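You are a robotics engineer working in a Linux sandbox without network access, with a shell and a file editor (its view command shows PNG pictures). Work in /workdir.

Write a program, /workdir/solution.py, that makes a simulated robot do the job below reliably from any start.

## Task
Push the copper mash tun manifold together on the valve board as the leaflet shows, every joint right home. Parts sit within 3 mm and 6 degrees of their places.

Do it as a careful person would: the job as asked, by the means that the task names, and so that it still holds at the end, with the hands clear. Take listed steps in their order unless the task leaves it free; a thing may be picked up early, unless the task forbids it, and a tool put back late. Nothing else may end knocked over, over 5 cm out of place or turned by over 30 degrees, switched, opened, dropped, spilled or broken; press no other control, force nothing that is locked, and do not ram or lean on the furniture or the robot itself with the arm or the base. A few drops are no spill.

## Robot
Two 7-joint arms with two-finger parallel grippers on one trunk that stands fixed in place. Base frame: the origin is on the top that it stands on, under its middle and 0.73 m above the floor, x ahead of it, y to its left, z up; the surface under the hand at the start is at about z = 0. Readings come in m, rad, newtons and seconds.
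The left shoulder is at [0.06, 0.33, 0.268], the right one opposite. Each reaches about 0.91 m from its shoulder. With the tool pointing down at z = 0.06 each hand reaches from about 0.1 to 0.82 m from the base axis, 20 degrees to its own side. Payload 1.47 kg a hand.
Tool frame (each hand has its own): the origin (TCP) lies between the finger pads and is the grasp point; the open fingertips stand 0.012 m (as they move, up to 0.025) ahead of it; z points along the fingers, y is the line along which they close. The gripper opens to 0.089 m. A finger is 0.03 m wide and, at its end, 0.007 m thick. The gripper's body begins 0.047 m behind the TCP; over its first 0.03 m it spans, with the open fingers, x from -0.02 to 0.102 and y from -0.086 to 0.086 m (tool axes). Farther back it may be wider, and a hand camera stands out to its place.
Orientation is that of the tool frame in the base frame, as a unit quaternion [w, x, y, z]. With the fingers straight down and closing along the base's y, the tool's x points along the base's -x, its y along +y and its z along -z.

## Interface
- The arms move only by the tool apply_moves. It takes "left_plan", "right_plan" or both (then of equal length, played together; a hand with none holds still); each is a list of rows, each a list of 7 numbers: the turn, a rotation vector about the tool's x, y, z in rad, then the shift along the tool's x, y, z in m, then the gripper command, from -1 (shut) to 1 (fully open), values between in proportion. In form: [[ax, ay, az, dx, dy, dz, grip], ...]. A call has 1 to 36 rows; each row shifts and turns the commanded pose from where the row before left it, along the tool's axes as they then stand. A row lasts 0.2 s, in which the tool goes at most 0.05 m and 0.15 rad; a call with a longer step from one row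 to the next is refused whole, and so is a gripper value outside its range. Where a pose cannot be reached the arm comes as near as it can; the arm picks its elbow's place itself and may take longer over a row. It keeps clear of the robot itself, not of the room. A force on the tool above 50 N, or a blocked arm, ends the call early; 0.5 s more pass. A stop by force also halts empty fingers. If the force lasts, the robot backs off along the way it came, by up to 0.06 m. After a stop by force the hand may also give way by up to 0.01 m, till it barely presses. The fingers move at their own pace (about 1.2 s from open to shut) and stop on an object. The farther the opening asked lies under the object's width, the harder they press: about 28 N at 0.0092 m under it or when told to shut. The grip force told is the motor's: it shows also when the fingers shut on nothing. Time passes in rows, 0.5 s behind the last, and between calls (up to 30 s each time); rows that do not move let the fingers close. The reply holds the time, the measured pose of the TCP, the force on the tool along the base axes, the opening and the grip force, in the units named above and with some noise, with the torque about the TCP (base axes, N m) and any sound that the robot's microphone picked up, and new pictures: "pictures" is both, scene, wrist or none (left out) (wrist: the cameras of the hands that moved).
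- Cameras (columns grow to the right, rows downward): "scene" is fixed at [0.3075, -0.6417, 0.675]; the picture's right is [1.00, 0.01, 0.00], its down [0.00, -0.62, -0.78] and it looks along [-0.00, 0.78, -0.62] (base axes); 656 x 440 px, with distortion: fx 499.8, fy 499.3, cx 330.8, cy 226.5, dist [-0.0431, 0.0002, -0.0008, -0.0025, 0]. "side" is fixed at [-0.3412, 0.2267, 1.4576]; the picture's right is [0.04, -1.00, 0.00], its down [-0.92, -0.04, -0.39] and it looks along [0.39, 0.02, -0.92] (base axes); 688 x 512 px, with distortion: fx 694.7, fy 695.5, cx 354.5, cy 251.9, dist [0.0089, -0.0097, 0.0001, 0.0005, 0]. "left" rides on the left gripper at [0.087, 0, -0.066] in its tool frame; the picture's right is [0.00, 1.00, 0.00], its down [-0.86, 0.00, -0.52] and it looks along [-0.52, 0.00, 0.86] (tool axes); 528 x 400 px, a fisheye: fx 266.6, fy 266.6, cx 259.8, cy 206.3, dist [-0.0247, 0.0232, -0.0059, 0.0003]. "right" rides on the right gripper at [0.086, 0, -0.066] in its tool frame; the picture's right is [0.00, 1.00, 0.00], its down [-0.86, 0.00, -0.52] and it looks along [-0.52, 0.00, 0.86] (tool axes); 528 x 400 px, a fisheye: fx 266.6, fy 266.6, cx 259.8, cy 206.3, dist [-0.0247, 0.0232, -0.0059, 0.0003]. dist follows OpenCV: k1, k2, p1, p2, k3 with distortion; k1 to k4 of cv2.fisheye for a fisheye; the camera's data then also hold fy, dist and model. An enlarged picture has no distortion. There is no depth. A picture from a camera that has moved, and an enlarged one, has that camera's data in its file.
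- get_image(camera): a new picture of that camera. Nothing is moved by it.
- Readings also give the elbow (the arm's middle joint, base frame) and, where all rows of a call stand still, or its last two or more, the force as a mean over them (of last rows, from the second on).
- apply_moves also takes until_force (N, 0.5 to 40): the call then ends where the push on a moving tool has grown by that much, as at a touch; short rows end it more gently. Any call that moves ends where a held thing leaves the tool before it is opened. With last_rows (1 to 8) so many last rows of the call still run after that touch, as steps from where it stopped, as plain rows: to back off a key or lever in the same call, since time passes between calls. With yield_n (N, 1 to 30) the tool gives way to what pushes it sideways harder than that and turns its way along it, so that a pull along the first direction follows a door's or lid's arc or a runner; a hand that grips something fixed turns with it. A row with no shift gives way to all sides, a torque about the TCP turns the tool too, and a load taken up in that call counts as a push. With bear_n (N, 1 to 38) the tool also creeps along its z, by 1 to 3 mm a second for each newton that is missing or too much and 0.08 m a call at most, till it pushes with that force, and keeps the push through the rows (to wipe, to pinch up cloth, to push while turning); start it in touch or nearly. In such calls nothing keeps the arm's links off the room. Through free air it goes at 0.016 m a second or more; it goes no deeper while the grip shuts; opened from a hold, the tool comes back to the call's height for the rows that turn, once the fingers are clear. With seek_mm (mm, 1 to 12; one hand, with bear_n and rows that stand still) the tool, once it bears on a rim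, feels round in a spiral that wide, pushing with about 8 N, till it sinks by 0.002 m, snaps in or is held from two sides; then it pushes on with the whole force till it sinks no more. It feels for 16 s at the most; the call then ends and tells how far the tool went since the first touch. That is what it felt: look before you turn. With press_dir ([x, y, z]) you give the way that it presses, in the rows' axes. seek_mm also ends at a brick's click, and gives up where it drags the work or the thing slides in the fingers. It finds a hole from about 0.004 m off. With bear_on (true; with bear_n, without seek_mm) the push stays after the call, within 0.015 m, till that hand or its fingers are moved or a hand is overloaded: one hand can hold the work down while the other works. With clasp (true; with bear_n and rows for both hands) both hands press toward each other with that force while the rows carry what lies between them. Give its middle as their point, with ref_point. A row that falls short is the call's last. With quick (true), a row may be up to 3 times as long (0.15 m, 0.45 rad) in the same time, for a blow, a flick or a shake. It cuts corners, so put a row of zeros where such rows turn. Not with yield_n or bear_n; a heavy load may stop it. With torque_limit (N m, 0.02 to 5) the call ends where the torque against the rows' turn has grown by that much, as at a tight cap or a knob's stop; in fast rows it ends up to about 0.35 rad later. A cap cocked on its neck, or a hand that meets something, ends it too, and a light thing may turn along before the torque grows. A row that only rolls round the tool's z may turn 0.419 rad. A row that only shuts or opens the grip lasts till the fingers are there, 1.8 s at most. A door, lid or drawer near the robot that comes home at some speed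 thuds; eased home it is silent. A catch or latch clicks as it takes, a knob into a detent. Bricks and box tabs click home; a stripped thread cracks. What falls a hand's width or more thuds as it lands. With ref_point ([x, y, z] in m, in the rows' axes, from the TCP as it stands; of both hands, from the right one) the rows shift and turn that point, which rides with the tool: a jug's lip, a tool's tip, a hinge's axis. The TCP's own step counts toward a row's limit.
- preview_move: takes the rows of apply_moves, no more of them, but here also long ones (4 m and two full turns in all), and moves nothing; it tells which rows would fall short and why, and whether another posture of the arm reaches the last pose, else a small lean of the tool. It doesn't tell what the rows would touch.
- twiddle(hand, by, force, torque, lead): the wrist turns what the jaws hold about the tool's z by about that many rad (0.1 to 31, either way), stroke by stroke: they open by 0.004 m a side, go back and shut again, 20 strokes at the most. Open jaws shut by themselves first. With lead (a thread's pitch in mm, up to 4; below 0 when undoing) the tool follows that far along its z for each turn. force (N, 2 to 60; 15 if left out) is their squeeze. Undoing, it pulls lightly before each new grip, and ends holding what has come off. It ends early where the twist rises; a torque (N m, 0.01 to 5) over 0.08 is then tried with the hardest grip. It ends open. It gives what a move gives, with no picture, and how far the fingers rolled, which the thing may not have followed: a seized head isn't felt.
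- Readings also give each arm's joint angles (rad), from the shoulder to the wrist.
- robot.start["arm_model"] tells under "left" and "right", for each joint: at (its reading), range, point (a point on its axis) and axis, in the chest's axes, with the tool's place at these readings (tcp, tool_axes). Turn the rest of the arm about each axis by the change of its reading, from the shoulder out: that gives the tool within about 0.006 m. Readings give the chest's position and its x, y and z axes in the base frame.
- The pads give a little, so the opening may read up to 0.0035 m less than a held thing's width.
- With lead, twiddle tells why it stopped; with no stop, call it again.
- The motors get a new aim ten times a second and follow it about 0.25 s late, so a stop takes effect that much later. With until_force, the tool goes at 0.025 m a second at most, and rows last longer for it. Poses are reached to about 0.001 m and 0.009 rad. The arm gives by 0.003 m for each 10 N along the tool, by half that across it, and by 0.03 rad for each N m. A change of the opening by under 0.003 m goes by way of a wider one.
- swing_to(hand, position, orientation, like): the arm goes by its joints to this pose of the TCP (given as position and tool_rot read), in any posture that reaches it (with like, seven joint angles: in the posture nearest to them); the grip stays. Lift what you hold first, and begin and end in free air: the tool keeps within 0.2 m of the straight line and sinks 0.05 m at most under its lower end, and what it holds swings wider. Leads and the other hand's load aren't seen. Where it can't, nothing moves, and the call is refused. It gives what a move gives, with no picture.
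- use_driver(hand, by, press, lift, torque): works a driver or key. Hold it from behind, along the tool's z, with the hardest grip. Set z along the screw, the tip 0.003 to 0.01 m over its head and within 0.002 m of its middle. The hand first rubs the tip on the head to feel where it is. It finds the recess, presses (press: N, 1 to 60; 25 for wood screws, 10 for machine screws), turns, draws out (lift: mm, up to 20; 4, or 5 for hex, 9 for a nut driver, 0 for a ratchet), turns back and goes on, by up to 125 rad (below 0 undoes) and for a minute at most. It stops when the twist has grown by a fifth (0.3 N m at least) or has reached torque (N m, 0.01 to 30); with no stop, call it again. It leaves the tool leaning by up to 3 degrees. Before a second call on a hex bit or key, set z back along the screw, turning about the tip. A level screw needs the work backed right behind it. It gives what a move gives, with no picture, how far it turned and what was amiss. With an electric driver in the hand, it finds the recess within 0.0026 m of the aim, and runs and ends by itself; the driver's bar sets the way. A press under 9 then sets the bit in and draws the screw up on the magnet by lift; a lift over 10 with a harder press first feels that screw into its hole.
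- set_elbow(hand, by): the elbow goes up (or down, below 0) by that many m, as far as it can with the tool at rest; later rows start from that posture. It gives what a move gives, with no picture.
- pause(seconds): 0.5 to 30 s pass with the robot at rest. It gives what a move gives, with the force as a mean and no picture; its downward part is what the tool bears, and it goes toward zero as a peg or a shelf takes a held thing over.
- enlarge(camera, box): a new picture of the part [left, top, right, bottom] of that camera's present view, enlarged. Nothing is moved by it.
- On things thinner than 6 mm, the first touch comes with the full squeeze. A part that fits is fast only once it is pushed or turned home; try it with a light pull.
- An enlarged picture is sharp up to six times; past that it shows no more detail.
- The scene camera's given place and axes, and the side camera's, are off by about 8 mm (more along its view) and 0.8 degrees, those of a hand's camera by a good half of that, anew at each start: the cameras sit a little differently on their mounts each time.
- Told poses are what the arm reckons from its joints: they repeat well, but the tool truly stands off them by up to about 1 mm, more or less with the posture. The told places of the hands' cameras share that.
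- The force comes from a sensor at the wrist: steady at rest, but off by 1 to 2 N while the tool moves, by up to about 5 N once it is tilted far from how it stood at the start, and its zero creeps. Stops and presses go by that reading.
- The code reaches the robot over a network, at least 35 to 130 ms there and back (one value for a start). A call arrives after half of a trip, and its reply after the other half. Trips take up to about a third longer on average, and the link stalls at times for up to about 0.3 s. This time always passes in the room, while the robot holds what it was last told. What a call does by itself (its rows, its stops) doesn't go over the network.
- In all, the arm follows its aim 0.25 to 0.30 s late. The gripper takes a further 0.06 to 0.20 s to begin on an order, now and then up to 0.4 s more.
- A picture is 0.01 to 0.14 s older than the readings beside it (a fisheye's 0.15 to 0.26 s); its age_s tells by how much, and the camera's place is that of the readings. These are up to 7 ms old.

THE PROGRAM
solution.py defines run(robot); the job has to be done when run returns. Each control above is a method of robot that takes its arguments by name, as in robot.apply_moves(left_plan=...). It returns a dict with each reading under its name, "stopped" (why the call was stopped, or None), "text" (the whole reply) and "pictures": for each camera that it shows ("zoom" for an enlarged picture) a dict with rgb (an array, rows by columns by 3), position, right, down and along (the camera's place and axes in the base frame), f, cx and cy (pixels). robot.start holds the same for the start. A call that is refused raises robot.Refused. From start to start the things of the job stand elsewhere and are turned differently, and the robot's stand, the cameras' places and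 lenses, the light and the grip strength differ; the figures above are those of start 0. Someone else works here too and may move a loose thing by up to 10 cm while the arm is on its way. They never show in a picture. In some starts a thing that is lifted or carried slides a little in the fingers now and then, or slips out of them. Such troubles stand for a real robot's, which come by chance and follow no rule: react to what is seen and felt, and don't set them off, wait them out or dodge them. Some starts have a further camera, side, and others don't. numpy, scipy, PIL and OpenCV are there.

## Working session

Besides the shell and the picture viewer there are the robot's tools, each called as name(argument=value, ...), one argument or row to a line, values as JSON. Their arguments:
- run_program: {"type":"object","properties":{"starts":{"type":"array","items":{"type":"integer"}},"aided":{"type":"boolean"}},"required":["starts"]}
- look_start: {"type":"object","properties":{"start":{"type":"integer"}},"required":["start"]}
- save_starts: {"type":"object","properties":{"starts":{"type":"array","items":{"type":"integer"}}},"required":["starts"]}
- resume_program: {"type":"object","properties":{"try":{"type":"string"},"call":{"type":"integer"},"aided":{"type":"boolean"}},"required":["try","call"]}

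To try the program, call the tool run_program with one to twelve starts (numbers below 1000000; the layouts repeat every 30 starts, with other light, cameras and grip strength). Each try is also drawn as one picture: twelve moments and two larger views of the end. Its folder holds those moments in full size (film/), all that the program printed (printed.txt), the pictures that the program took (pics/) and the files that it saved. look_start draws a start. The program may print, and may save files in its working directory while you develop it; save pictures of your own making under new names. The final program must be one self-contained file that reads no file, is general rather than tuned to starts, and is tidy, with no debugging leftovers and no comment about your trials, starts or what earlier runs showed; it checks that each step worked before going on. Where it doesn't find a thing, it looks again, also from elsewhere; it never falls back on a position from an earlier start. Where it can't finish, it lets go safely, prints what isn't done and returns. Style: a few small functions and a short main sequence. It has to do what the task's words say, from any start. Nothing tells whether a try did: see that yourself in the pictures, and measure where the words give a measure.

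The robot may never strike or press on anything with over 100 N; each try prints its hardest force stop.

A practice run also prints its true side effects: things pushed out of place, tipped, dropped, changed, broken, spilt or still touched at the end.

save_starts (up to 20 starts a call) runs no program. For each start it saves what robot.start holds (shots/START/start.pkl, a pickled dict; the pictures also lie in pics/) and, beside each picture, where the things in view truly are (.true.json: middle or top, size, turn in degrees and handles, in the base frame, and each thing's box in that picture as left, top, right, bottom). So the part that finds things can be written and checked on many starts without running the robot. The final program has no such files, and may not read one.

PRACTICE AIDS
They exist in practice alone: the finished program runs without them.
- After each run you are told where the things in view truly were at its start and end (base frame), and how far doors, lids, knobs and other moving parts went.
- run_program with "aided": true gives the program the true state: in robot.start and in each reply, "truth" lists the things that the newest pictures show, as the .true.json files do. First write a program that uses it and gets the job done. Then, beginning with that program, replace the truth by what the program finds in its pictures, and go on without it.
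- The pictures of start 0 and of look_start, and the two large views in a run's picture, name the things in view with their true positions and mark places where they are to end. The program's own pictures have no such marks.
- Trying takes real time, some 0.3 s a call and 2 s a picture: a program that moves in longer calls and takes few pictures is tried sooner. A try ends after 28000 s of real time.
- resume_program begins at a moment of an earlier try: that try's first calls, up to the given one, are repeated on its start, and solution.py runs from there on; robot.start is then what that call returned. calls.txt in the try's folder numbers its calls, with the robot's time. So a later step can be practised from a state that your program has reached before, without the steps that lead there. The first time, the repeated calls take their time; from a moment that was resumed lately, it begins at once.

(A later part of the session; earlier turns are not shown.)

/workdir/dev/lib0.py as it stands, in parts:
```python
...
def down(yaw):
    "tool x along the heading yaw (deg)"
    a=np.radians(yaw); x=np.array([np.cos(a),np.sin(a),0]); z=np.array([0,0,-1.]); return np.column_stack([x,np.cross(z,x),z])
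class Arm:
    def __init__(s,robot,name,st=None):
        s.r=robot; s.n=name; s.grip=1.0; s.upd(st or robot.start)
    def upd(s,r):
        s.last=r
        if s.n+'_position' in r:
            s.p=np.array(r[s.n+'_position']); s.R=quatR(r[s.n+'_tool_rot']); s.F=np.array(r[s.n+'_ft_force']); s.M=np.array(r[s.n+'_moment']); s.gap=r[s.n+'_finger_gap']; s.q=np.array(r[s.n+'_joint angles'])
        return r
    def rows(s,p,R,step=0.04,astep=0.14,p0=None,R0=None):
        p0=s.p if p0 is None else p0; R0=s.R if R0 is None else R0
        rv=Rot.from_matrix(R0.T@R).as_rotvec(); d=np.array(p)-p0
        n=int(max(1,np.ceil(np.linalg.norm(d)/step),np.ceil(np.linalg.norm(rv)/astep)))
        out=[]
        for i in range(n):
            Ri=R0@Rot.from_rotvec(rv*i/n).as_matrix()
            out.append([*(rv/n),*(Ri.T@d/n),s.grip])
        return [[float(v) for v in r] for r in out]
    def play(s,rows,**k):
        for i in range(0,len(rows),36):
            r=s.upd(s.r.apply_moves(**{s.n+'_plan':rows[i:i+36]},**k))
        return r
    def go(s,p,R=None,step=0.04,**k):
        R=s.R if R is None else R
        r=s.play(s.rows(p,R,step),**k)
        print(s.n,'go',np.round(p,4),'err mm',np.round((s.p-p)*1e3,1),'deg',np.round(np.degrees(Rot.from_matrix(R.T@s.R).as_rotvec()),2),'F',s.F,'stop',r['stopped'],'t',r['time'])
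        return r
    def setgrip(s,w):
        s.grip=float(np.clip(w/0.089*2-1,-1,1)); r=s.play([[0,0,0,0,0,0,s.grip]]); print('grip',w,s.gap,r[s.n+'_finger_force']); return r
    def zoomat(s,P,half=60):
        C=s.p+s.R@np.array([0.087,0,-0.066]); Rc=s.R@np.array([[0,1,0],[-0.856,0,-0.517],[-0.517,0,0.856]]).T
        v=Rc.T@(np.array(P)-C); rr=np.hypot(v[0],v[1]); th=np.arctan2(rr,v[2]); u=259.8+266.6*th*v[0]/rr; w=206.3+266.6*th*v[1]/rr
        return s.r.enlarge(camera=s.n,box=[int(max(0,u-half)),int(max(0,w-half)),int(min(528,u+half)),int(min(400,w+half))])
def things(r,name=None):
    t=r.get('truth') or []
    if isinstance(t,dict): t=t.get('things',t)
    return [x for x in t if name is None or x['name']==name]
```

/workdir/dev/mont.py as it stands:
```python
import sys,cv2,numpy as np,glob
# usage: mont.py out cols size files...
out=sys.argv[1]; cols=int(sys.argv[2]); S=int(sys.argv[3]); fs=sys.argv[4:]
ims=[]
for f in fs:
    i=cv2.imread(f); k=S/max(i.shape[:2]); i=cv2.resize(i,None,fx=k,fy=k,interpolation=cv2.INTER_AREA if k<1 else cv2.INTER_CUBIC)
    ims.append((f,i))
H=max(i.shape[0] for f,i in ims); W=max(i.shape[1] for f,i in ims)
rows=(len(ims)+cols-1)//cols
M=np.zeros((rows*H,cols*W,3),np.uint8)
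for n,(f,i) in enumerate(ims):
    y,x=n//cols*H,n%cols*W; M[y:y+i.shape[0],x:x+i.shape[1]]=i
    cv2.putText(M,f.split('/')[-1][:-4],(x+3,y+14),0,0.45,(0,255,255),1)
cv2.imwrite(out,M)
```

```bash
cd /workdir; cat > dev/geo.py <<'EOF'
import numpy as np, cv2, pickle
from scipy.spatial.transform import Rotation as Rot
from scipy.optimize import least_squares
class Cam:
    def __init__(s,pic,corr=np.zeros(6)):
        s.pic=pic; s.rgb=pic['rgb']; R=np.column_stack([pic['right'],pic['down'],pic['along']]); u,_,vt=np.linalg.svd(R); s.R0=u@vt; s.C0=np.array(pic['position'],float)
        s.f=pic['f']; s.c=np.array([pic['cx'],pic['cy']]); s.fish=pic.get('model')=='fisheye'; s.k=pic.get('dist'); s.set(corr)
    def set(s,c):
        s.R=s.R0@Rot.from_rotvec(c[3:6]).as_matrix(); s.C=s.C0+s.R0@c[:3]; return s
    def proj(s,P):
        v=(np.asarray(P)-s.C)@s.R
        if not s.fish: return s.c+s.f*v[...,:2]/v[...,2:]
        r=np.hypot(v[...,0],v[...,1])+1e-12; t=np.arctan2(r,v[...,2]); k=s.k; t2=t*t
        td=t*(1+t2*(k[0]+t2*(k[1]+t2*(k[2]+t2*k[3]))))
        return s.c+s.f*v[...,:2]*(td/r)[...,None]
    def ray(s,uv):
        x=(np.asarray(uv,float)-s.c)/s.f
        if s.fish:
            td=np.linalg.norm(x,axis=-1)+1e-12; t=td.copy(); k=s.k
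            for _ in range(6): t2=t*t; t=td/(1+t2*(k[0]+t2*(k[1]+t2*(k[2]+t2*k[3]))))
            v=np.concatenate([x*(np.sin(t)/td)[...,None],np.cos(t)[...,None]],-1)
        else:
            v=np.concatenate([x,np.ones_like(x[...,:1])],-1); v/=np.linalg.norm(v,axis=-1,keepdims=True)
        return v@s.R.T
    def onz(s,uv,z):
        d=s.ray(uv); return s.C+d*((z-s.C[2])/d[...,2:])
    def warp(s,P):
        uv=s.proj(P).astype(np.float32); return cv2.remap(s.rgb,uv[...,0],uv[...,1],cv2.INTER_CUBIC)
EOF
cat > dev/ba.py <<'EOF'
import sys; sys.path.insert(0,'dev')
from geo import *
S=pickle.load(open('runs/004_start0/S.pkl','rb'))
V=[s for s in S if s['tag']=='boardz']; cams=[Cam(s['pic']) for s in V]
for s in V: 
    c=Cam(s['pic']); print(np.round(s['R'].T@(c.C0-s['p']),4), np.round(Rot.from_matrix(s['R'].T@c.R0).as_rotvec(),4))
res=0.0004
X,Y=np.meshgrid(np.arange(0.2,0.5,res),np.arange(0.0,0.5,res),indexing='ij'); P=np.dstack([X,Y,0*X+0.018])
sift=cv2.SIFT_create(contrastThreshold=0.005); F=[]
for c in cams:
    w=c.warp(P); g=cv2.cvtColor(w,cv2.COLOR_RGB2GRAY); m=cv2.erode((g>0).astype(np.uint8),np.ones((15,15)))
    kp,d=sift.detectAndCompute(g,m); pts=np.array([k.pt for k in kp]); P3=np.column_stack([0.2+pts[:,1]*res,pts[:,0]*res,0*pts[:,0]+0.018]); F.append((P3,c.proj(P3),d))
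M=[]
for i in range(len(V)):
    for j in range(i):
        ms=cv2.BFMatcher().knnMatch(F[i][2],F[j][2],k=2); g=[(a.queryIdx,a.trainIdx) for a,b in ms if a.distance<0.75*b.distance and np.linalg.norm(F[i][0][a.queryIdx]-F[j][0][a.trainIdx])<0.02]
        if len(g)<8: continue
        g=np.array(g); A,B=F[i][0][g[:,0]],F[j][0][g[:,1]]
        ok=(np.abs(A[:,0]-0.346)<0.11)&(np.abs(A[:,1]-0.245)<0.19)
        if ok.sum()<8: continue
        H,inl=cv2.estimateAffine2D(A[ok,:2]*1e3,B[ok,:2]*1e3,ransacReprojThreshold=0.7); g=g[ok][inl[:,0]>0]
        if len(g)>=8: M.append((i,j,F[i][1][g[:,0]],F[j][1][g[:,1]]))
print([(i,j,len(a)) for i,j,a,b in M])
def resid(x):
    for c in cams: c.set(x[:6])
    out=[]
    for i,j,a,b in M:
        r=(cams[i].onz(a,x[6])-cams[j].onz(b,x[6]))[:,:2]*1e3; out.append(r.ravel()/np.sqrt(len(a))*4)
    return np.concatenate(out+[[(x[6]-0.018)*1e4]])
o=least_squares(resid,np.r_[np.zeros(6),0.018],loss='soft_l1',x_scale=1e-3); print(o.x, np.std(o.fun))
for i,j,a,b in M: print(i,j,np.round(np.mean(cams[i].onz(a,o.x[6])-cams[j].onz(b,o.x[6]),0)*1e3,2),end='; ')
np.save('dev/corr0L.npy',o.x)
res=0.00025
X,Y=np.meshgrid(np.arange(0.47,0.22,-res),np.arange(0.46,0.03,-res),indexing='ij'); P=np.dstack([X,Y,0*X+0.018])
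W=np.array([c.warp(P) for c in cams]).astype(float); W[W.sum(-1)==0]=np.nan
cv2.imwrite('/tmp/a.png',np.nan_to_num(np.nanmedian(W,0))[...,::-1].astype(np.uint8))
EOF
python3 dev/ba.py 2>&1 | grep -v Warn
```

```text
[ 0.0861 -0.0001 -0.0671] [-0.4266 -0.425   1.5285]
[ 0.086   0.0002 -0.0671] [-0.4262 -0.425   1.5282]
[ 0.0862  0.0001 -0.0674] [-0.4261 -0.4266  1.5289]
[ 0.0865  0.0004 -0.0674] [-0.4263 -0.4239  1.5282]
[ 0.0863  0.0004 -0.0677] [-0.4265 -0.4227  1.5272]
[ 0.0868  0.0003 -0.0674] [-0.4253 -0.4243  1.5268]
[ 0.0869  0.0002 -0.0671] [-0.4261 -0.4264  1.5263]
[ 0.0867  0.     -0.067 ] [-0.4262 -0.4258  1.5285]
[ 0.0868 -0.0005 -0.0672] [-0.4259 -0.4255  1.5274]
[ 0.0864 -0.0002 -0.0676] [-0.426  -0.4258  1.5277]
[(1, 0, 24), (2, 1, 47), (3, 0, 24), (3, 1, 55), (3, 2, 53), (4, 0, 120), (4, 1, 8), (4, 2, 9), (4, 3, 37), (5, 0, 100), (5, 1, 25), (5, 2, 29), (5, 3, 64), (5, 4, 166), (6, 0, 137), (6, 1, 12), (6, 2, 32), (6, 3, 45), (6, 4, 127), (6, 5, 130), (7, 0, 77), (7, 1, 43), (7, 2, 61), (7, 3, 87), (7, 4, 45), (7, 5, 90), (7, 6, 127), (8, 0, 143), (8, 1, 15), (8, 2, 31), (8, 3, 39), (8, 4, 112), (8, 5, 117), (8, 6, 215), (8, 7, 93), (9, 0, 141), (9, 1, 24), (9, 2, 34), (9, 3, 64), (9, 4, 122), (9, 5, 150), (9, 6, 189), (9, 7, 92), (9, 8, 218)]
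[ 0.00081122 -0.00290106  0.00702978  0.00449548 -0.00255554  0.00212099
  0.01800063] 0.11034393793645045
1 0 [-0.06  0.2  -0.  ]; 2 1 [ 0.17 -0.22 -0.  ]; 3 0 [ 0.16 -0.04 -0.  ]; 3 1 [ 0.18 -0.19  0.  ]; 3 2 [ 0.06 -0.02 -0.  ]; 4 0 [ 0.1   0.06 -0.  ]; 4 1 [ 0.22 -0.25 -0.  ]; 4 2 [0.02 0.06 0.  ]; 4 3 [-0.06 -0.01 -0.  ]; 5 0 [ 0.08 -0.05  0.  ]; 5 1 [ 0.3  -0.13  0.  ]; 5 2 [-0.06  0.04  0.  ]; 5 3 [-0.01  0.03  0.  ]; 5 4 [ 0.01 -0.02  0.  ]; 6 0 [0.07 0.19 0.  ]; 6 1 [ 0.16  0.06 -0.  ]; 6 2 [-0.05  0.14  0.  ]; 6 3 [-0.05  0.15  0.  ]; 6 4 [-0.03  0.13 -0.  ]; 6 5 [ 0.04  0.09 -0.  ]; 7 0 [ 0.12  0.1  -0.  ]; 7 1 [ 0.23 -0.09 -0.  ]; 7 2 [ 0.06 -0.06  0.  ]; 7 3 [0.05 0.14 0.  ]; 7 4 [ 0.09  0.12 -0.  ]; 7 5 [0.05 0.02 0.  ]; 7 6 [ 0.13 -0.1  -0.  ]; 8 0 [ 0.34  0.19 -0.  ]; 8 1 [ 0.51 -0.06 -0.  ]; 8 2 [0.24 0.23 0.  ]; 8 3 [ 0.01  0.2  -0.  ]; 8 4 [ 0.21  0.17 -0.  ]; 8 5 [ 0.26  0.23 -0.  ]; 8 6 [ 0.24  0.09 -0.  ]; 8 7 [ 0.12  0.12 -0.  ]; 9 0 [-0.09  0.27 -0.  ]; 9 1 [ 0.03 -0.05  0.  ]; 9 2 [-0.21  0.16  0.  ]; 9 3 [-0.25  0.21 -0.  ]; 9 4 [-0.19  0.25 -0.  ]; 9 5 [-0.16  0.22 -0.  ]; 9 6 [-0.15  0.17 -0.  ]; 9 7 [-0.3   0.13 -0.  ]; 9 8 [-0.42  0.07 -0.  ]; 
```

View /tmp/a.png

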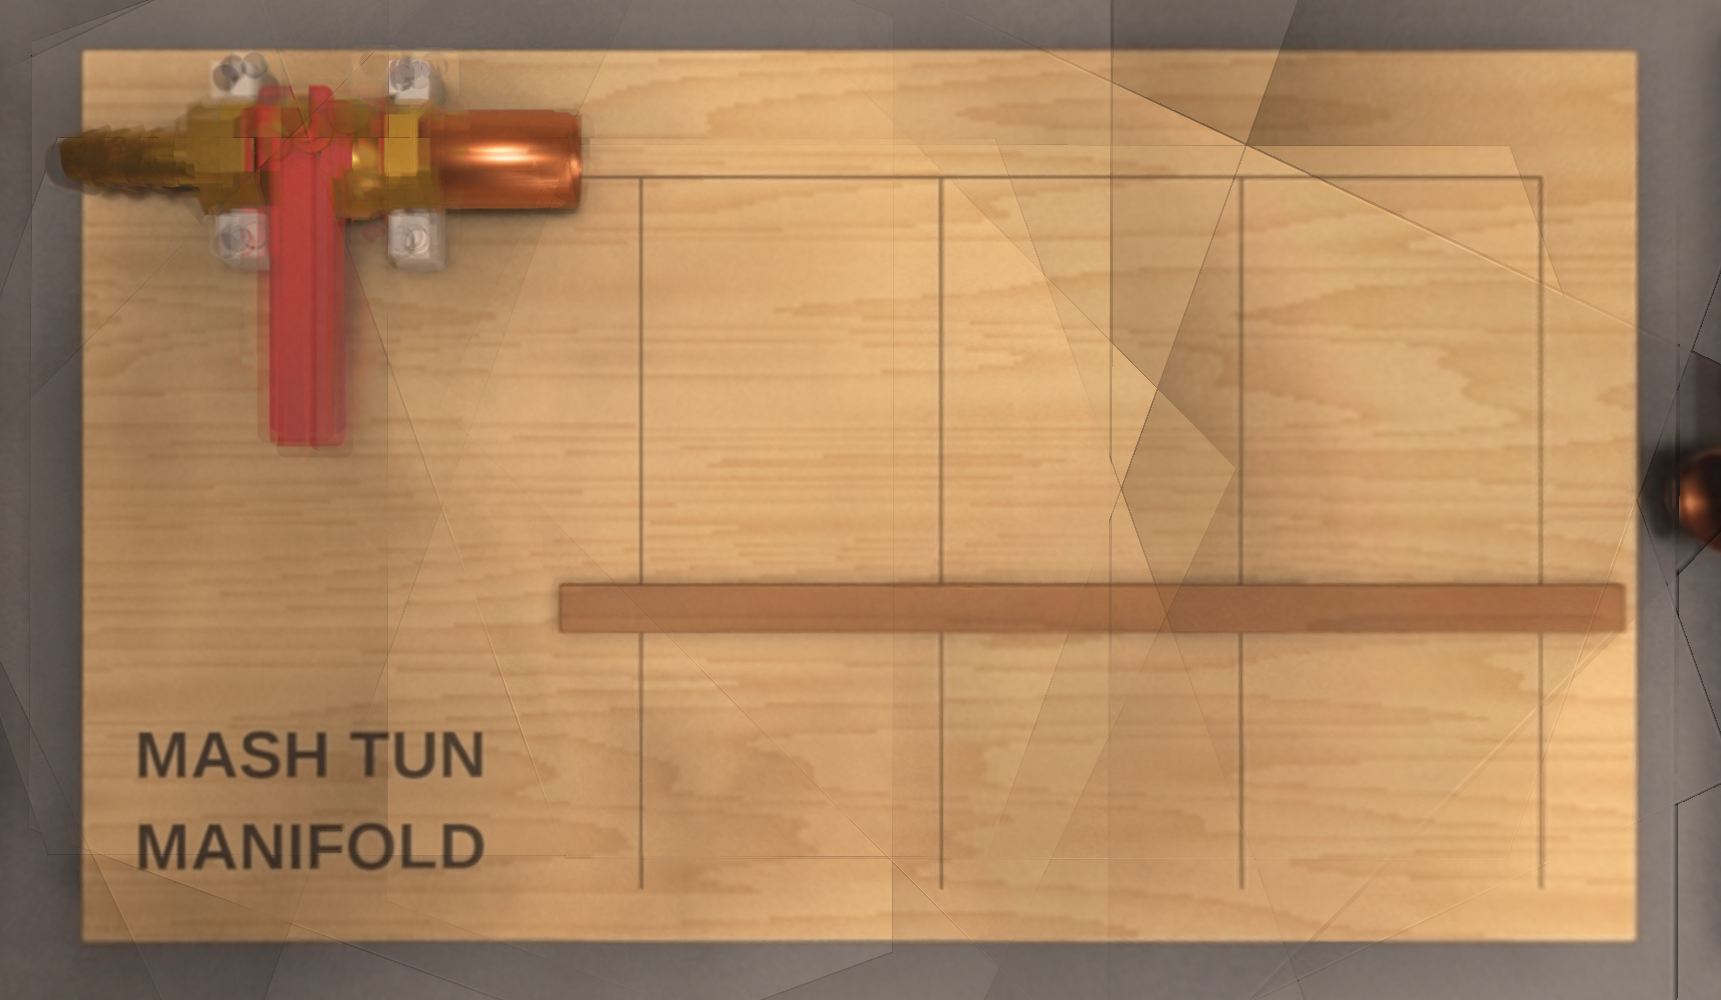

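```bash
cd /workdir; python3 - <<'EOF'
s=open('dev/lib0.py').read()
s=s.replace("s.r=robot; s.n=name; s.grip=1.0; s.upd(st or robot.start)","s.r=robot; s.n=name; s.grip=1.0; s.upd(st or robot.start); s.cp=s.p.copy(); s.cR=s.R.copy()")
s=s.replace("p0=s.p if p0 is None else p0; R0=s.R if R0 is None else R0","p0=s.cp if p0 is None else p0; R0=s.cR if R0 is None else R0")
s=s.replace("""        R=s.R if R is None else R
        r=s.play(s.rows(p,R,step),**k)
""","""        R=s.cR if R is None else R
        r=s.play(s.rows(p,R,step),**k)
        if r['stopped'] or k: s.cp=s.p.copy(); s.cR=R
        else: s.cp=np.array(p,float); s.cR=R
""")
s=s.replace("print(s.n,'go'","log(s.n,'go'").replace("print('grip'","log('grip'")
s+='''
def log(*a):
    with open('log.txt','a') as f: print(*a,file=f)
def tr(r,*names):
    for t in things(r):
        if t['name'] in names and 0.2<t['centre'][0]<0.5 and 0.03<t['centre'][1]<0.46: log('   truth',t['name'],t['centre'],t['yaw'],t['tilt'])
def extra(r):
    return [l for l in r['text'].split('\\n') if not l.startswith(('left_','right_','chest','time','left joints','right joints'))]
'''
open('dev/lib0.py','w').write(s)
EOF
cat > dev/e3.py <<'EOF'
def run(robot):
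    L=Arm(robot,'left'); R=Arm(robot,'right')
    R.go([0.35,-0.35,0.3],down(180))
    L.go([0.347,0.2,0.15],down(90)); L.go([0.347,0.012,0.12],down(7)); L.setgrip(0.06)
    L.go([0.347,0.012,0.036],down(7)); L.setgrip(0)
    L.go([0.347,0.012,0.12]); r=L.zoomat(L.p+[0,0,-0.013],100)
    L.go([0.417,0.265,0.10],down(90)); 
    L.go([0.417,0.265,0.055],down(90)); 
    r=L.go([0.417,0.265,0.03],step=0.001,until_force=3); log(extra(r)); log('touch',L.p)
    r=L.upd(robot.pause(seconds=1)); log(L.F,L.M,L.p)
    r=robot.get_image(camera='left'); tr(r,'valve board','copper tee')
    L.zoomat([0.426,0.30,0.03],100)
    z=L.p[2]+0.001
    L.go([0.417,0.28,z]); L.zoomat([0.426,0.31,0.03],70)
    for y in np.arange(0.282,0.306,0.002):
        r=L.go([0.417,y,z],step=0.001); log('   M',L.M,extra(r))
        r=robot.get_image(camera='left'); tr(r,'valve board','copper tee')
        if np.linalg.norm(L.F)>25: break
    L.zoomat([0.426,0.31,0.03],70)
EOF
cat dev/lib0.py dev/e3.py > solution.py
```

```text
(no output)
```

run_program(
  starts=[0],
  aided=true,
)

```text
start 0: the program ran to its end; ended at 41 s after 43 calls; force stops 0; side effects: manifold tee0 is still touched; picture: runs/005_start0/film.png
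truly, at the start (base frame, m): valve board middle [0.346, 0.245, 0.028], turned -90.0 degrees; drilled pipe middle [0.402, 0.748, 0.011], turned 76.0 degrees; stop end middle [0.515, 0.548, 0.014], turned -62.0 degrees; drilled pipe middle [0.388, 0.605, 0.02], turned -90.0 degrees; stop end middle [0.133, 0.502, 0.014], turned -32.0 degrees; drilled pipe middle [0.388, 0.553, 0.02], turned -90.0 degrees; stop end middle [0.25, 0.733, 0.014], turned 50.0 degrees; drilled pipe middle [0.173, 0.55, 0.011], turned 167.0 degrees; stop end middle [0.204, 0.661, 0.014], turned 33.0 degrees; copper tee middle [0.347, 0.012, 0.023], turned -173.0 degrees; short pipe middle [0.374, -0.128, 0.02], turned 80.0 degrees; copper tee middle [0.144, -0.183, 0.014], turned 18.0 degrees; short pipe middle [0.124, 0.176, 0.011], turned 151.0 degrees; copper tee middle [0.143, 0.03, 0.014], turned -76.0 degrees; short pipe middle [0.51, -0.086, 0.011], turned -7.0 degrees; copper elbow middle [0.346, -0.208, 0.017], turned -125.0 degrees
truly, at the end (base frame, m): valve board middle [0.346, 0.248, 0.028], turned -89.0 degrees; drilled pipe middle [0.402, 0.748, 0.011], turned 76.0 degrees; stop end middle [0.515, 0.548, 0.014], turned -62.0 degrees; drilled pipe middle [0.388, 0.605, 0.02], turned -90.0 degrees; stop end middle [0.133, 0.502, 0.014], turned -32.0 degrees; drilled pipe middle [0.388, 0.553, 0.02], turned -90.0 degrees; stop end middle [0.25, 0.733, 0.014], turned 50.0 degrees; drilled pipe middle [0.173, 0.55, 0.011], turned 167.0 degrees; stop end middle [0.204, 0.661, 0.014], turned 33.0 degrees; copper tee middle [0.417, 0.304, 0.031], turned -90.0 degrees; short pipe middle [0.374, -0.128, 0.02], turned 80.0 degrees; copper tee middle [0.144, -0.183, 0.014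], turned 18.0 degrees; short pipe middle [0.124, 0.176, 0.011], turned 151.0 degrees; copper tee middle [0.143, 0.03, 0.014], turned -76.0 degrees; short pipe middle [0.51, -0.086, 0.011], turned -7.0 degrees; copper elbow middle [0.346, -0.208, 0.017], turned -125.0 degrees
```

```bash
cd /workdir; d=$(ls -d runs/* | tail -1); cat $d/log.txt; python3 dev/mont.py /tmp/a.png 4 400 $d/pics/*zoom.png
```

```text
right go [ 0.35 -0.35  0.3 ] err mm [ 1.2  1.2 -0.9] deg [ 0.  0. -0.] F [ 0.  -0.2  0.3] stop None t 3.6
left go [0.347 0.2   0.15 ] err mm [ 0.  -0.6 -0.1] deg [-0.08  0.24  0.16] F [-0.4 -0.3 -0.3] stop None t 6.7
left go [0.347 0.012 0.12 ] err mm [0.1 0.  0. ] deg [ 0.24 -0.1   0.12] F [ 0.3 -0.3  0.2] stop None t 9.5
grip 0.06 0.06 0.2
left go [0.347 0.012 0.036] err mm [-0.1 -0.4  0.6] deg [0.22 0.13 0.12] F [-0.8 -0.4  2.8] stop None t 11.9
grip 0 0.0444 27.7
left go [0.347 0.012 0.12 ] err mm [ 0.1 -0.1 -0.3] deg [0.11 0.01 0.12] F [ 0.1 -0.5 -0.1] stop None t 15.0
left go [0.417 0.265 0.1  ] err mm [0.4 0.4 0.5] deg [ 0.16 -0.   -0.24] F [ 0.   0.1 -0.7] stop None t 17.9
left go [0.417 0.265 0.055] err mm [0.8 0.4 0.2] deg [ 0.16 -0.   -0.  ] F [ 0.  -0.6 -0.6] stop None t 18.9
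left go [0.417 0.265 0.03 ] err mm [ 0.5  0.4 13.2] deg [ 0.16 -0.   -0.  ] F [-0.4 -0.2  1. ] stop stopped in row 15 (left hand): the force on the tool changed by as much as was asked; the commanded pose now lies on the row's line, as far along as the tool got t 22.5
["stopped in row 15 (left hand): the force on the tool changed by as much as was asked; the commanded pose now lies on the row's line, as far along as the tool got"]
touch [0.4175 0.2654 0.0432]
[-0.1 -0.1  0.9] [0.03 0.05 0.  ] [0.4176 0.2654 0.0432]
   truth valve board [0.346, 0.245, 0.028] -90.0 0
   truth copper tee [0.418, 0.265, 0.031] -90.0 0
left go [0.417  0.28   0.0442] err mm [ 0.3 -0.4  0.3] deg [ 0.  0. -0.] F [ 0.1 -0.4 -0.2] stop None t 24.9
left go [0.417  0.282  0.0442] err mm [ 0.3 -0.3 -0.1] deg [ 0.16 -0.   -0.  ] F [ 0.2 -0.3 -0.3] stop None t 26.0
   M [0.04 0.02 0.  ] []
   truth valve board [0.346, 0.245, 0.028] -90.0 0
   truth copper tee [0.418, 0.282, 0.032] -90.0 0
left go [0.417  0.284  0.0442] err mm [ 0.5  0.  -0.5] deg [ 0.16 -0.   -0.  ] F [ 0.1 -0.1 -0.5] stop None t 27.2
   M [ 0.02  0.01 -0.01] []
   truth valve board [0.346, 0.245, 0.028] -90.0 0
   truth copper tee [0.418, 0.284, 0.031] -90.0 0
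left go [0.417  0.286  0.0442] err mm [ 0.3 -0.2 -0.1] deg [ 0.08 -0.08 -0.  ] F [-0.3 -0.9 -1. ] stop None t 28.5
   M [0.04 0.   0.  ] []
   truth valve board [0.346, 0.245, 0.028] -90.0 0
   truth copper tee [0.418, 0.286, 0.032] -90.0 0
left go [0.417  0.288  0.0442] err mm [ 0.2  0.9 -0.8] deg [ 0.08 -0.08 -0.  ] F [ 0.  -0.4 -2.7] stop None t 29.7
   M [-0.01  0.01  0.  ] []
   truth valve board [0.346, 0.245, 0.028] -90.0 0
   truth copper tee [0.417, 0.289, 0.031] -90.0 0
left go [0.417  0.29   0.0442] err mm [ 0.1 -0.3 -0.7] deg [ 0.08 -0.24 -0.  ] F [ 0.2 -1.2 -2.9] stop None t 30.9
   M [-0.05  0.04 -0.01] []
   truth valve board [0.346, 0.245, 0.028] -90.0 0
   truth copper tee [0.417, 0.289, 0.031] -90.0 0
left go [0.417  0.292  0.0442] err mm [-0.1  0.6 -0.6] deg [ 0.08 -0.08 -0.  ] F [ 0.4 -1.2 -3.3] stop None t 32.2
   M [ 0.02  0.03 -0.01] []
   truth valve board [0.346, 0.245, 0.028] -90.0 0
   truth copper tee [0.417, 0.292, 0.031] -90.0 0
left go [0.417  0.294  0.0442] err mm [-0.1  0.  -0.7] deg [ 0.08 -0.08 -0.  ] F [ 0.3 -1.6 -3. ] stop None t 33.4
   M [ 0.02  0.   -0.02] []
   truth valve board [0.346, 0.245, 0.028] -90.0 0
   truth copper tee [0.417, 0.294, 0.031] -90.0 0
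left go [0.417  0.296  0.0442] err mm [ 0.1  0.4 -0.7] deg [ 0.08 -0.08 -0.  ] F [ 0.7 -1.1 -3. ] stop None t 34.7
   M [-0.06  0.06 -0.02] []
   truth valve board [0.346, 0.245, 0.028] -90.0 0
   truth copper tee [0.417, 0.296, 0.031] -90.0 0
left go [0.417  0.298  0.0442] err mm [ 0.   0.3 -0.7] deg [ 0.08 -0.08 -0.  ] F [ 0.6 -1.2 -3.3] stop None t 35.9
   M [-0.03  0.05 -0.02] []
   truth valve board [0.346, 0.245, 0.028] -90.0 0
   truth copper tee [0.417, 0.298, 0.031] -90.0 0
left go [0.417  0.3    0.0442] err mm [-0.1  0.4 -0.9] deg [ 0.08 -0.08 -0.  ] F [ 1.  -1.9 -3.5] stop None t 37.2
   M [ 0.    0.08 -0.03] []
   truth valve board [0.346, 0.245, 0.028] -90.0 0
   truth copper tee [0.417, 0.3, 0.031] -90.0 0
left go [0.417  0.302  0.0442] err mm [-0.1 -1.  -0.5] deg [ 0.08 -0.08  0.16] F [ 0.7 -4.5 -3. ] stop None t 38.4
   M [-0.04  0.08 -0.04] []
   truth valve board [0.346, 0.245, 0.028] -90.0 0
   truth copper tee [0.417, 0.301, 0.031] -90.0 0
left go [0.417  0.304  0.0442] err mm [-0.3 -1.4 -0.8] deg [ 0.24 -0.08  0.08] F [-1.  -5.5 -1.7] stop None t 39.7
   M [0.   0.09 0.01] []
   truth valve board [0.346, 0.247, 0.028] -90.0 0
   truth copper tee [0.417, 0.303, 0.031] -90.0 0
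left go [0.417  0.306  0.0442] err mm [-0.5 -1.4 -0.7] deg [ 0.24 -0.08  0.08] F [-1.3 -5.5 -2.3] stop None t 41.0
   M [-0.03  0.02  0.02] []
   truth valve board [0.346, 0.248, 0.028] -89.0 0
   truth copper tee [0.417, 0.304, 0.031] -90.0 0
```

View /tmp/a.png

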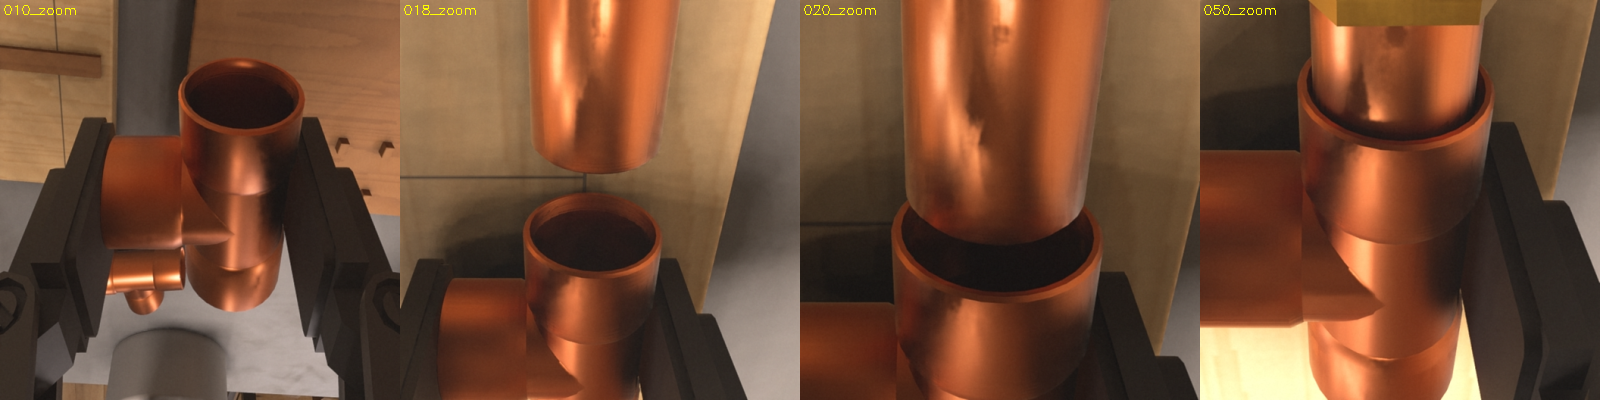

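```bash
cd /workdir; tail -3 runs/005_start0/calls.txt; cat > dev/e4.py <<'EOF'
def run(robot):
    log(robot.start.keys())
    L=Arm(robot,'left',robot.pause(seconds=0.5)); L.grip=-1
    L.cp=np.array([0.417,0.306,0.0442]); L.cR=down(90)
    z=0.0442
    for y in np.arange(0.304,0.290,-0.002):
        r=L.go([0.417,y,z],step=0.001); log('   M',L.M,extra(r))
        r=robot.get_image(camera='left'); tr(r,'valve board','copper tee')
    L.zoomat([0.426,0.31,0.03],70)
EOF
cat dev/lib0.py dev/e4.py > solution.py
```

```text
41 41.0 s apply_moves
42 41.0 s get_image
43 41.1 s enlarge
```

resume_program(
  try="005_start0",
  call=43,
  aided=true,
)

```text
start 0: the program ran to its end; ended at 52 s after 18 calls; force stops 0; side effects: manifold tee0 is still touched; picture: runs/006_start0/film.png
truly, at the start (base frame, m): valve board middle [0.346, 0.245, 0.028], turned -90.0 degrees; drilled pipe middle [0.402, 0.748, 0.011], turned 76.0 degrees; stop end middle [0.515, 0.548, 0.014], turned -62.0 degrees; drilled pipe middle [0.388, 0.605, 0.02], turned -90.0 degrees; stop end middle [0.133, 0.502, 0.014], turned -32.0 degrees; drilled pipe middle [0.388, 0.553, 0.02], turned -90.0 degrees; stop end middle [0.25, 0.733, 0.014], turned 50.0 degrees; drilled pipe middle [0.173, 0.55, 0.011], turned 167.0 degrees; stop end middle [0.204, 0.661, 0.014], turned 33.0 degrees; copper tee middle [0.347, 0.012, 0.023], turned -173.0 degrees; short pipe middle [0.374, -0.128, 0.02], turned 80.0 degrees; copper tee middle [0.144, -0.183, 0.014], turned 18.0 degrees; short pipe middle [0.124, 0.176, 0.011], turned 151.0 degrees; copper tee middle [0.143, 0.03, 0.014], turned -76.0 degrees; short pipe middle [0.51, -0.086, 0.011], turned -7.0 degrees;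 copper elbow middle [0.346, -0.208, 0.017], turned -125.0 degrees
truly, at the end (base frame, m): valve board middle [0.346, 0.248, 0.028], turned -89.0 degrees; drilled pipe middle [0.402, 0.748, 0.011], turned 76.0 degrees; stop end middle [0.515, 0.548, 0.014], turned -62.0 degrees; drilled pipe middle [0.388, 0.605, 0.02], turned -90.0 degrees; stop end middle [0.133, 0.502, 0.014], turned -32.0 degrees; drilled pipe middle [0.388, 0.553, 0.02], turned -90.0 degrees; stop end middle [0.25, 0.733, 0.014], turned 50.0 degrees; drilled pipe middle [0.173, 0.55, 0.011], turned 167.0 degrees; stop end middle [0.204, 0.661, 0.014], turned 33.0 degrees; copper tee middle [0.417, 0.29, 0.031], turned -90.0 degrees; short pipe middle [0.374, -0.128, 0.02], turned 80.0 degrees; copper tee middle [0.144, -0.183, 0.014], turned 18.0 degrees; short pipe middle [0.124, 0.176, 0.011], turned 151.0 degrees; copper tee middle [0.143, 0.03, 0.014], turned -76.0 degrees; short pipe middle [0.51, -0.086, 0.011], turned -7.0 degrees; copper elbow middle [0.346, -0.208, 0.017], turned -125.0 degrees
```

```bash
cd /workdir; d=$(ls -d runs/* | tail -1); cat $d/log.txt
```

```text
dict_keys(['stopped', 'text', 'time', 'left_position', 'left_tool_rot', 'left_ft_force', 'left_moment', 'left_finger_gap', 'left_finger_force', 'left_joint angles', 'left_elbow', 'right_position', 'right_tool_rot', 'right_ft_force', 'right_moment', 'right_finger_gap', 'right_finger_force', 'right_joint angles', 'right_elbow', 'chest position', 'chest axes', '3.25 times; it has an f, cx and cy of its own', 'truth', 'pictures', 'arm_model'])
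left go [0.417  0.304  0.0442] err mm [-0.1  0.5 -0.7] deg [ 0.24 -0.08 -0.16] F [-1.8 -1.6 -2.4] stop None t 43.3
   M [0.03 0.09 0.03] []
   truth valve board [0.346, 0.248, 0.028] -89.0 0
   truth copper tee [0.417, 0.304, 0.031] -90.0 0
left go [0.417  0.302  0.0442] err mm [-0.3  1.3 -1.1] deg [ 0.16 -0.   -0.16] F [-2.3  0.4 -2.7] stop None t 44.6
   M [0.07 0.05 0.05] []
   truth valve board [0.346, 0.248, 0.028] -89.0 0
   truth copper tee [0.417, 0.303, 0.031] -90.0 0
left go [0.417  0.3    0.0442] err mm [-0.6  0.7 -0.6] deg [ 0.08 -0.08 -0.  ] F [-1.   0.9 -3.4] stop None t 45.8
   M [-0.02  0.04  0.03] []
   truth valve board [0.346, 0.248, 0.028] -89.0 0
   truth copper tee [0.417, 0.301, 0.031] -90.0 0
left go [0.417  0.298  0.0442] err mm [-0.4  0.9 -0.6] deg [ 0.08 -0.08 -0.  ] F [-0.9  0.9 -3.2] stop None t 47.1
   M [-0.02  0.02  0.03] []
   truth valve board [0.346, 0.248, 0.028] -89.0 0
   truth copper tee [0.417, 0.299, 0.031] -90.0 0
left go [0.417  0.296  0.0442] err mm [-0.3  0.7 -0.6] deg [ 0.08 -0.08 -0.  ] F [-0.4  0.6 -3.5] stop None t 48.3
   M [0.02 0.1  0.02] []
   truth valve board [0.346, 0.248, 0.028] -89.0 0
   truth copper tee [0.417, 0.296, 0.031] -90.0 0
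left go [0.417  0.294  0.0442] err mm [-0.4  0.8 -0.6] deg [ 0.08 -0.08 -0.  ] F [-0.6  0.7 -3. ] stop None t 49.6
   M [0.   0.07 0.03] []
   truth valve board [0.346, 0.248, 0.028] -89.0 0
   truth copper tee [0.417, 0.294, 0.031] -90.0 0
left go [0.417  0.292  0.0442] err mm [-0.4  0.6 -0.6] deg [ 0.08 -0.08 -0.  ] F [-0.7  0.6 -3.2] stop None t 50.8
   M [0.01 0.05 0.02] []
   truth valve board [0.346, 0.248, 0.028] -89.0 0
   truth copper tee [0.417, 0.292, 0.031] -90.0 0
left go [0.417  0.29   0.0442] err mm [ 0.3 -0.3 -0.5] deg [ 0.24 -0.08 -0.  ] F [-1.3 -0.9 -1.5] stop None t 52.1
   M [0.   0.06 0.05] []
   truth valve board [0.346, 0.248, 0.028] -89.0 0
   truth copper tee [0.417, 0.29, 0.031] -90.0 0
```

```bash
cd /workdir; cat > dev/e5.py <<'EOF'
def run(robot):
    st=robot.pause(seconds=0.5)
    L=Arm(robot,'left',st); L.grip=-1; R=Arm(robot,'right',st)
    L.cp=np.array([0.417,0.298,0.0442]); L.cR=down(90)
    R.setgrip(0)
    R.go([0.28,0.0,0.15],down(180)); R.go([0.28,0.09,0.05],down(180))
    r=R.play([[0,0,0,0,0,0,-1]]*10,bear_n=30,bear_on=True); log(extra(r),R.p,R.F)
    z=0.0436
    for y in np.arange(0.299,0.312,0.0007):
        r=L.go([0.417,y,z],step=0.001); log('   M',L.M,extra(r),r['right_ft_force'],r['right_position'])
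        tr(r,'valve board','copper tee')
        if np.linalg.norm(L.F)>25: break
    r=L.zoomat([0.426,0.31,0.03],70); tr(r,'valve board','copper tee')
    for y in np.arange(y,0.290,-0.0015):
        r=L.go([0.417,y,z],step=0.001); log('   M',L.M,extra(r),r['right_ft_force'],r['right_position'])
        if L.F[1]>15: break
    r=L.zoomat([0.426,0.31,0.03],70); tr(r,'valve board','copper tee')
EOF
cat dev/lib0.py dev/e5.py > solution.py; sed -n 30,36p runs/005_start0/calls.txt
```

```text
30 33.5 s get_image
31 34.7 s apply_moves
32 34.7 s get_image
33 35.9 s apply_moves
34 36.0 s get_image
35 37.2 s apply_moves
36 37.2 s get_image
```

resume_program(
  try="005_start0",
  call=33,
  aided=true,
)

```text
start 0: the program ran to its end; ended at 78 s after 41 calls; force stops 1, the hardest at 50 N; side effects: manifold jig is still touched; manifold tee0 is still touched; picture: runs/007_start0/film.png
truly, at the start (base frame, m): valve board middle [0.346, 0.245, 0.028], turned -90.0 degrees; drilled pipe middle [0.402, 0.748, 0.011], turned 76.0 degrees; stop end middle [0.515, 0.548, 0.014], turned -62.0 degrees; drilled pipe middle [0.388, 0.605, 0.02], turned -90.0 degrees; stop end middle [0.133, 0.502, 0.014], turned -32.0 degrees; drilled pipe middle [0.388, 0.553, 0.02], turned -90.0 degrees; stop end middle [0.25, 0.733, 0.014], turned 50.0 degrees; drilled pipe middle [0.173, 0.55, 0.011], turned 167.0 degrees; stop end middle [0.204, 0.661, 0.014], turned 33.0 degrees; copper tee middle [0.347, 0.012, 0.023], turned -173.0 degrees; short pipe middle [0.374, -0.128, 0.02], turned 80.0 degrees; copper tee middle [0.144, -0.183, 0.014], turned 18.0 degrees; short pipe middle [0.124, 0.176, 0.011], turned 151.0 degrees; copper tee middle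 [0.143, 0.03, 0.014], turned -76.0 degrees; short pipe middle [0.51, -0.086, 0.011], turned -7.0 degrees; copper elbow middle [0.346, -0.208, 0.017], turned -125.0 degrees
truly, at the end (base frame, m): valve board middle [0.347, 0.251, 0.028], turned -89.0 degrees; drilled pipe middle [0.402, 0.748, 0.011], turned 76.0 degrees; stop end middle [0.515, 0.548, 0.014], turned -62.0 degrees; drilled pipe middle [0.388, 0.605, 0.02], turned -90.0 degrees; stop end middle [0.133, 0.502, 0.014], turned -32.0 degrees; drilled pipe middle [0.388, 0.553, 0.02], turned -90.0 degrees; stop end middle [0.25, 0.733, 0.014], turned 50.0 degrees; drilled pipe middle [0.173, 0.55, 0.011], turned 167.0 degrees; stop end middle [0.204, 0.661, 0.014], turned 33.0 degrees; copper tee middle [0.417, 0.288, 0.031], turned -90.0 degrees; short pipe middle [0.374, -0.128, 0.02], turned 80.0 degrees; copper tee middle [0.144, -0.183, 0.014], turned 18.0 degrees; short pipe middle [0.124, 0.176, 0.011], turned 151.0 degrees; copper tee middle [0.143, 0.03, 0.014], turned -76.0 degrees; short pipe middle [0.51, -0.086, 0.011], turned -7.0 degrees; copper elbow middle [0.346, -0.208, 0.017], turned -125.0 degrees
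```

```bash
cd /workdir; d=$(ls -d runs/* | tail -1); cat $d/log.txt | grep -v "truth" | paste - - | cut -c1-330 | sed 's/left go//; s/stop None//; s/deg \[[^]]*\]//'; tail -2 $d/log.txt
```

```text
grip 0 0.0 22.1	right go [0.28 0.   0.15] err mm [-1.2  0.2 -0.2]  F [0.5 0.  0.2]  t 42.5
right go [0.28 0.09 0.05] err mm [0. 0. 0.]  F [0.6 0.2 0.3]  t 43.9	[] [0.2802 0.0907 0.0411] [ -6.5 -11.6  28.9]
 [0.417  0.299  0.0436] err mm [ 0.   0.4 -0.1]  F [ 0.1 -0.2 -1.4]  t 47.5	   M [-0.02  0.   -0.01] [] [-6.3, -11.4, 29.1] [0.2802, 0.0908, 0.0411]
 [0.417  0.2997 0.0436] err mm [ 0.1  0.9 -0.3]  F [ 0.5 -0.2 -1. ]  t 48.3	   M [0.03 0.07 0.  ] [] [-6.4, -11.6, 28.9] [0.2802, 0.0908, 0.0411]
 [0.417  0.3004 0.0436] err mm [ 0.1  0.1 -0.3]  F [ 0.3 -0.2 -0.7]  t 49.1	   M [ 0.03  0.04 -0.01] [] [-6.4, -11.6, 28.8] [0.2802, 0.0908, 0.0411]
 [0.417  0.3011 0.0436] err mm [ 0.1 -0.4 -0.4]  F [-0.1 -2.8 -0.5]  t 49.9	   M [ 0.03  0.   -0.04] [] [-6.3, -11.4, 28.9] [0.2802, 0.0908, 0.0411]
 [0.417  0.3018 0.0436] err mm [ 0.1 -1.  -0.3]  F [ 0.  -5.2 -0.3]  t 50.6	   M [ 0.02  0.02 -0.02] [] [-6.5, -11.5, 28.6] [0.2802, 0.0908, 0.0411]
 [0.417  0.3025 0.0436] err mm [ 0.1 -1.7 -0.4]  F [-0.1 -5.3 -0.5]  t 51.4	   M [-0.01  0.01 -0.03] [] [-6.2, -11.6, 28.8] [0.2802, 0.0908, 0.0411]
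 [0.417  0.3032 0.0436] err mm [ 0.1 -2.4 -0.4]  F [ 0.2 -7.7 -0.3]  t 52.2	   M [-0.01  0.04 -0.02] [] [-6.1, -11.5, 28.9] [0.2802, 0.0909, 0.0411]
 [0.417  0.3039 0.0436] err mm [ 0.1 -3.  -0.4]  F [ 0.1 -9.9 -0.2]  t 53.0	   M [-0.03  0.04 -0.04] [] [-6.4, -11.4, 28.7] [0.2802, 0.0909, 0.0411]
 [0.417  0.3046 0.0436] err mm [ 0.1 -3.7 -0.4]  F [ 0.1 -9.6 -0.3]  t 53.8	   M [-0.05  0.04 -0.03] [] [-6.2, -11.4, 28.6] [0.2802, 0.0909, 0.0411]
 [0.417  0.3053 0.0436] err mm [ 0.1 -4.3 -0.4]  F [  0.  -11.7   0. ]  t 54.6	   M [-0.1   0.03 -0.03] [] [-6.1, -11.4, 28.5] [0.2803, 0.0909, 0.0411]
 [0.417  0.306  0.0436] err mm [ 0.  -4.5 -0.4]  F [ -0.5 -12.8   0.5]  t 55.4	   M [-0.11  0.04 -0.01] [] [-5.9, -10.3, 27.9] [0.2804, 0.0915, 0.0413]
 [0.417  0.3067 0.0436] err mm [ 0.  -5.1 -0.4]  F [ -0.3 -13.   -0.1]  t 56.2	   M [-0.08  0.03  0.  ] [] [-5.2, -10.3, 29.4] [0.2804, 0.0915, 0.0413]
 [0.417  0.3074 0.0436] err mm [-0.1 -5.8 -0.4]  F [ -0.1 -13.8  -0.3]  t 57.0	   M [-0.14  0.04 -0.01] [] [-4.8, -10.6, 29.4] [0.2804, 0.0915, 0.0413]
 [0.417  0.3081 0.0436] err mm [-0.7 -5.4 -0.1]  F [ -0.7 -14.5   0.5]  t 57.8	   M [-0.06  0.02  0.  ] [] [-4.1, -8.9, 28.6] [0.2808, 0.0922, 0.0413]
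 [0.417  0.3088 0.0436] err mm [-0.7 -5.  -0.4]  F [ 0.   0.  -0.3] stop stopped in row 1 (right hand): the force on the tool passed its limit at 50 N (the readings are from after the stop); the commanded pose is now the measured one t 59.0	   M [0.04 0.01 0.  ] ['stops so far: 1, the hardest at 50 
 [0.417  0.3095 0.0436] err mm [-0.7 -3.4 -0.2]  F [-0.4 -5.9 -1.6]  t 60.8	   M [-0.05  0.07  0.02] ['stops so far: 1, the hardest at 50 N'] [0.3, 0.2, 0.3] [0.2809, 0.0925, 0.0415]
 [0.417  0.3102 0.0436] err mm [-0.6 -4.1 -0.3]  F [-1.7 -7.3  1.1]  t 61.6	   M [-0.06  0.08  0.05] ['stops so far: 1, the hardest at 50 N'] [0.6, 0.1, 0.4] [0.2809, 0.0925, 0.0415]
 [0.417  0.3109 0.0436] err mm [-0.6 -2.9 -0.2]  F [-1.  -5.6 -1.1]  t 62.4	   M [-0.08  0.03  0.02] ['stops so far: 1, the hardest at 50 N'] [0.6, 0.5, 0.5] [0.2808, 0.0925, 0.0415]
 [0.417  0.3116 0.0436] err mm [-0.5 -3.6 -0.2]  F [-0.8 -5.7 -1. ]  t 63.1	   M [-0.05  0.06  0.02] ['stops so far: 1, the hardest at 50 N'] [0.4, 0.2, 0.5] [0.2808, 0.0925, 0.0415]
 [0.417  0.3116 0.0436] err mm [-0.5 -3.6 -0.2]  F [-0.6 -5.7 -1.2]  t 64.0	   M [-0.05  0.08  0.02] ['stops so far: 1, the hardest at 50 N'] [0.5, 0.2, 0.5] [0.2808, 0.0925, 0.0415]
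 [0.417  0.3101 0.0436] err mm [-0.4 -2.1 -0.4]  F [-1.5 -3.   1. ]  t 65.0	   M [-0.02  0.06  0.05] ['stops so far: 1, the hardest at 50 N'] [0.4, 0.2, 0.5] [0.2808, 0.0925, 0.0415]
 [0.417  0.3086 0.0436] err mm [-0.4 -0.7 -0.3]  F [-1.9 -0.5 -1.7]  t 66.0	   M [-0.04  0.1   0.05] ['stops so far: 1, the hardest at 50 N'] [0.3, 0.1, 0.4] [0.2808, 0.0925, 0.0415]
 [0.417  0.3071 0.0436] err mm [-0.5 -1.4  0. ]  F [-0.9  0.1 -1.6]  t 67.0	   M [0.02 0.11 0.03] ['stops so far: 1, the hardest at 50 N'] [0.3, -0.1, 0.5] [0.2808, 0.0925, 0.0415]
 [0.417  0.3056 0.0436] err mm [-0.5 -1.4  0. ]  F [-0.7  0.9 -2.1]  t 68.0	   M [-0.06  0.09  0.03] ['stops so far: 1, the hardest at 50 N'] [0.5, 0.2, 0.6] [0.2808, 0.0925, 0.0415]
 [0.417  0.3041 0.0436] err mm [-0.5 -1.6 -0.1]  F [-0.6  0.2 -2.1]  t 69.0	   M [0.06 0.09 0.03] ['stops so far: 1, the hardest at 50 N'] [0.3, 0.2, 0.6] [0.2808, 0.0925, 0.0415]
 [0.417  0.3026 0.0436] err mm [-0.3 -1.6  0. ]  F [-0.1  0.3 -2.2]  t 70.0	   M [0.04 0.08 0.01] ['stops so far: 1, the hardest at 50 N'] [0.1, -0.1, 0.6] [0.2808, 0.0925, 0.0415]
 [0.417  0.3011 0.0436] err mm [-0.5 -1.6  0. ]  F [-0.2  1.  -2.3]  t 70.9	   M [-0.08  0.08  0.02] ['stops so far: 1, the hardest at 50 N'] [0.4, -0.1, 0.5] [0.2808, 0.0925, 0.0415]
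 [0.417  0.2996 0.0436] err mm [-0.7 -1.9 -0.1]  F [ 0.7  0.3 -2.1]  t 71.9	   M [0.02 0.15 0.01] ['stops so far: 1, the hardest at 50 N'] [0.4, 0.0, 0.4] [0.2808, 0.0925, 0.0415]
 [0.417  0.2981 0.0436] err mm [-0.4 -1.6 -0.2]  F [-0.1 -0.3 -1.2]  t 72.9	   M [0.03 0.03 0.  ] ['stops so far: 1, the hardest at 50 N'] [0.3, 0.1, 0.5] [0.2808, 0.0925, 0.0415]
 [0.417  0.2966 0.0436] err mm [-0.2 -1.8 -0.1]  F [-0.8  0.3 -1.5]  t 74.0	   M [-0.07  0.02  0.02] ['stops so far: 1, the hardest at 50 N'] [0.5, 0.2, 0.4] [0.2808, 0.0925, 0.0415]
 [0.417  0.2951 0.0436] err mm [-0.1 -2.5  0.8]  F [ 0.3 -0.2 -0.2]  t 75.0	   M [ 0.03  0.06 -0.01] ['stops so far: 1, the hardest at 50 N'] [0.3, 0.0, 0.5] [0.2808, 0.0925, 0.0415]
 [0.417  0.2936 0.0436] err mm [-0.2 -1.9  0.6]  F [ 0.2 -0.2 -0.9]  t 76.0	   M [0.03 0.04 0.  ] ['stops so far: 1, the hardest at 50 N'] [0.4, 0.1, 0.5] [0.2808, 0.0925, 0.0415]
 [0.417  0.2921 0.0436] err mm [ 0.  -2.6  0.3]  F [ 0.5  0.2 -0.7]  t 77.0	   M [-0.03  0.09 -0.01] ['stops so far: 1, the hardest at 50 N'] [0.2, 0.1, 0.5] [0.2808, 0.0925, 0.0415]
 [0.417  0.2906 0.0436] err mm [-0.1 -2.1 -0.1]  F [ 0.5  0.2 -0.8]  t 78.0	   M [-0.03  0.09  0.  ] ['stops so far: 1, the hardest at 50 N'] [0.1, -0.1, 0.6] [0.2808, 0.0925, 0.0415]
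   truth valve board [0.347, 0.251, 0.028] -89.0 0
   truth copper tee [0.417, 0.288, 0.031] -90.0 0
```

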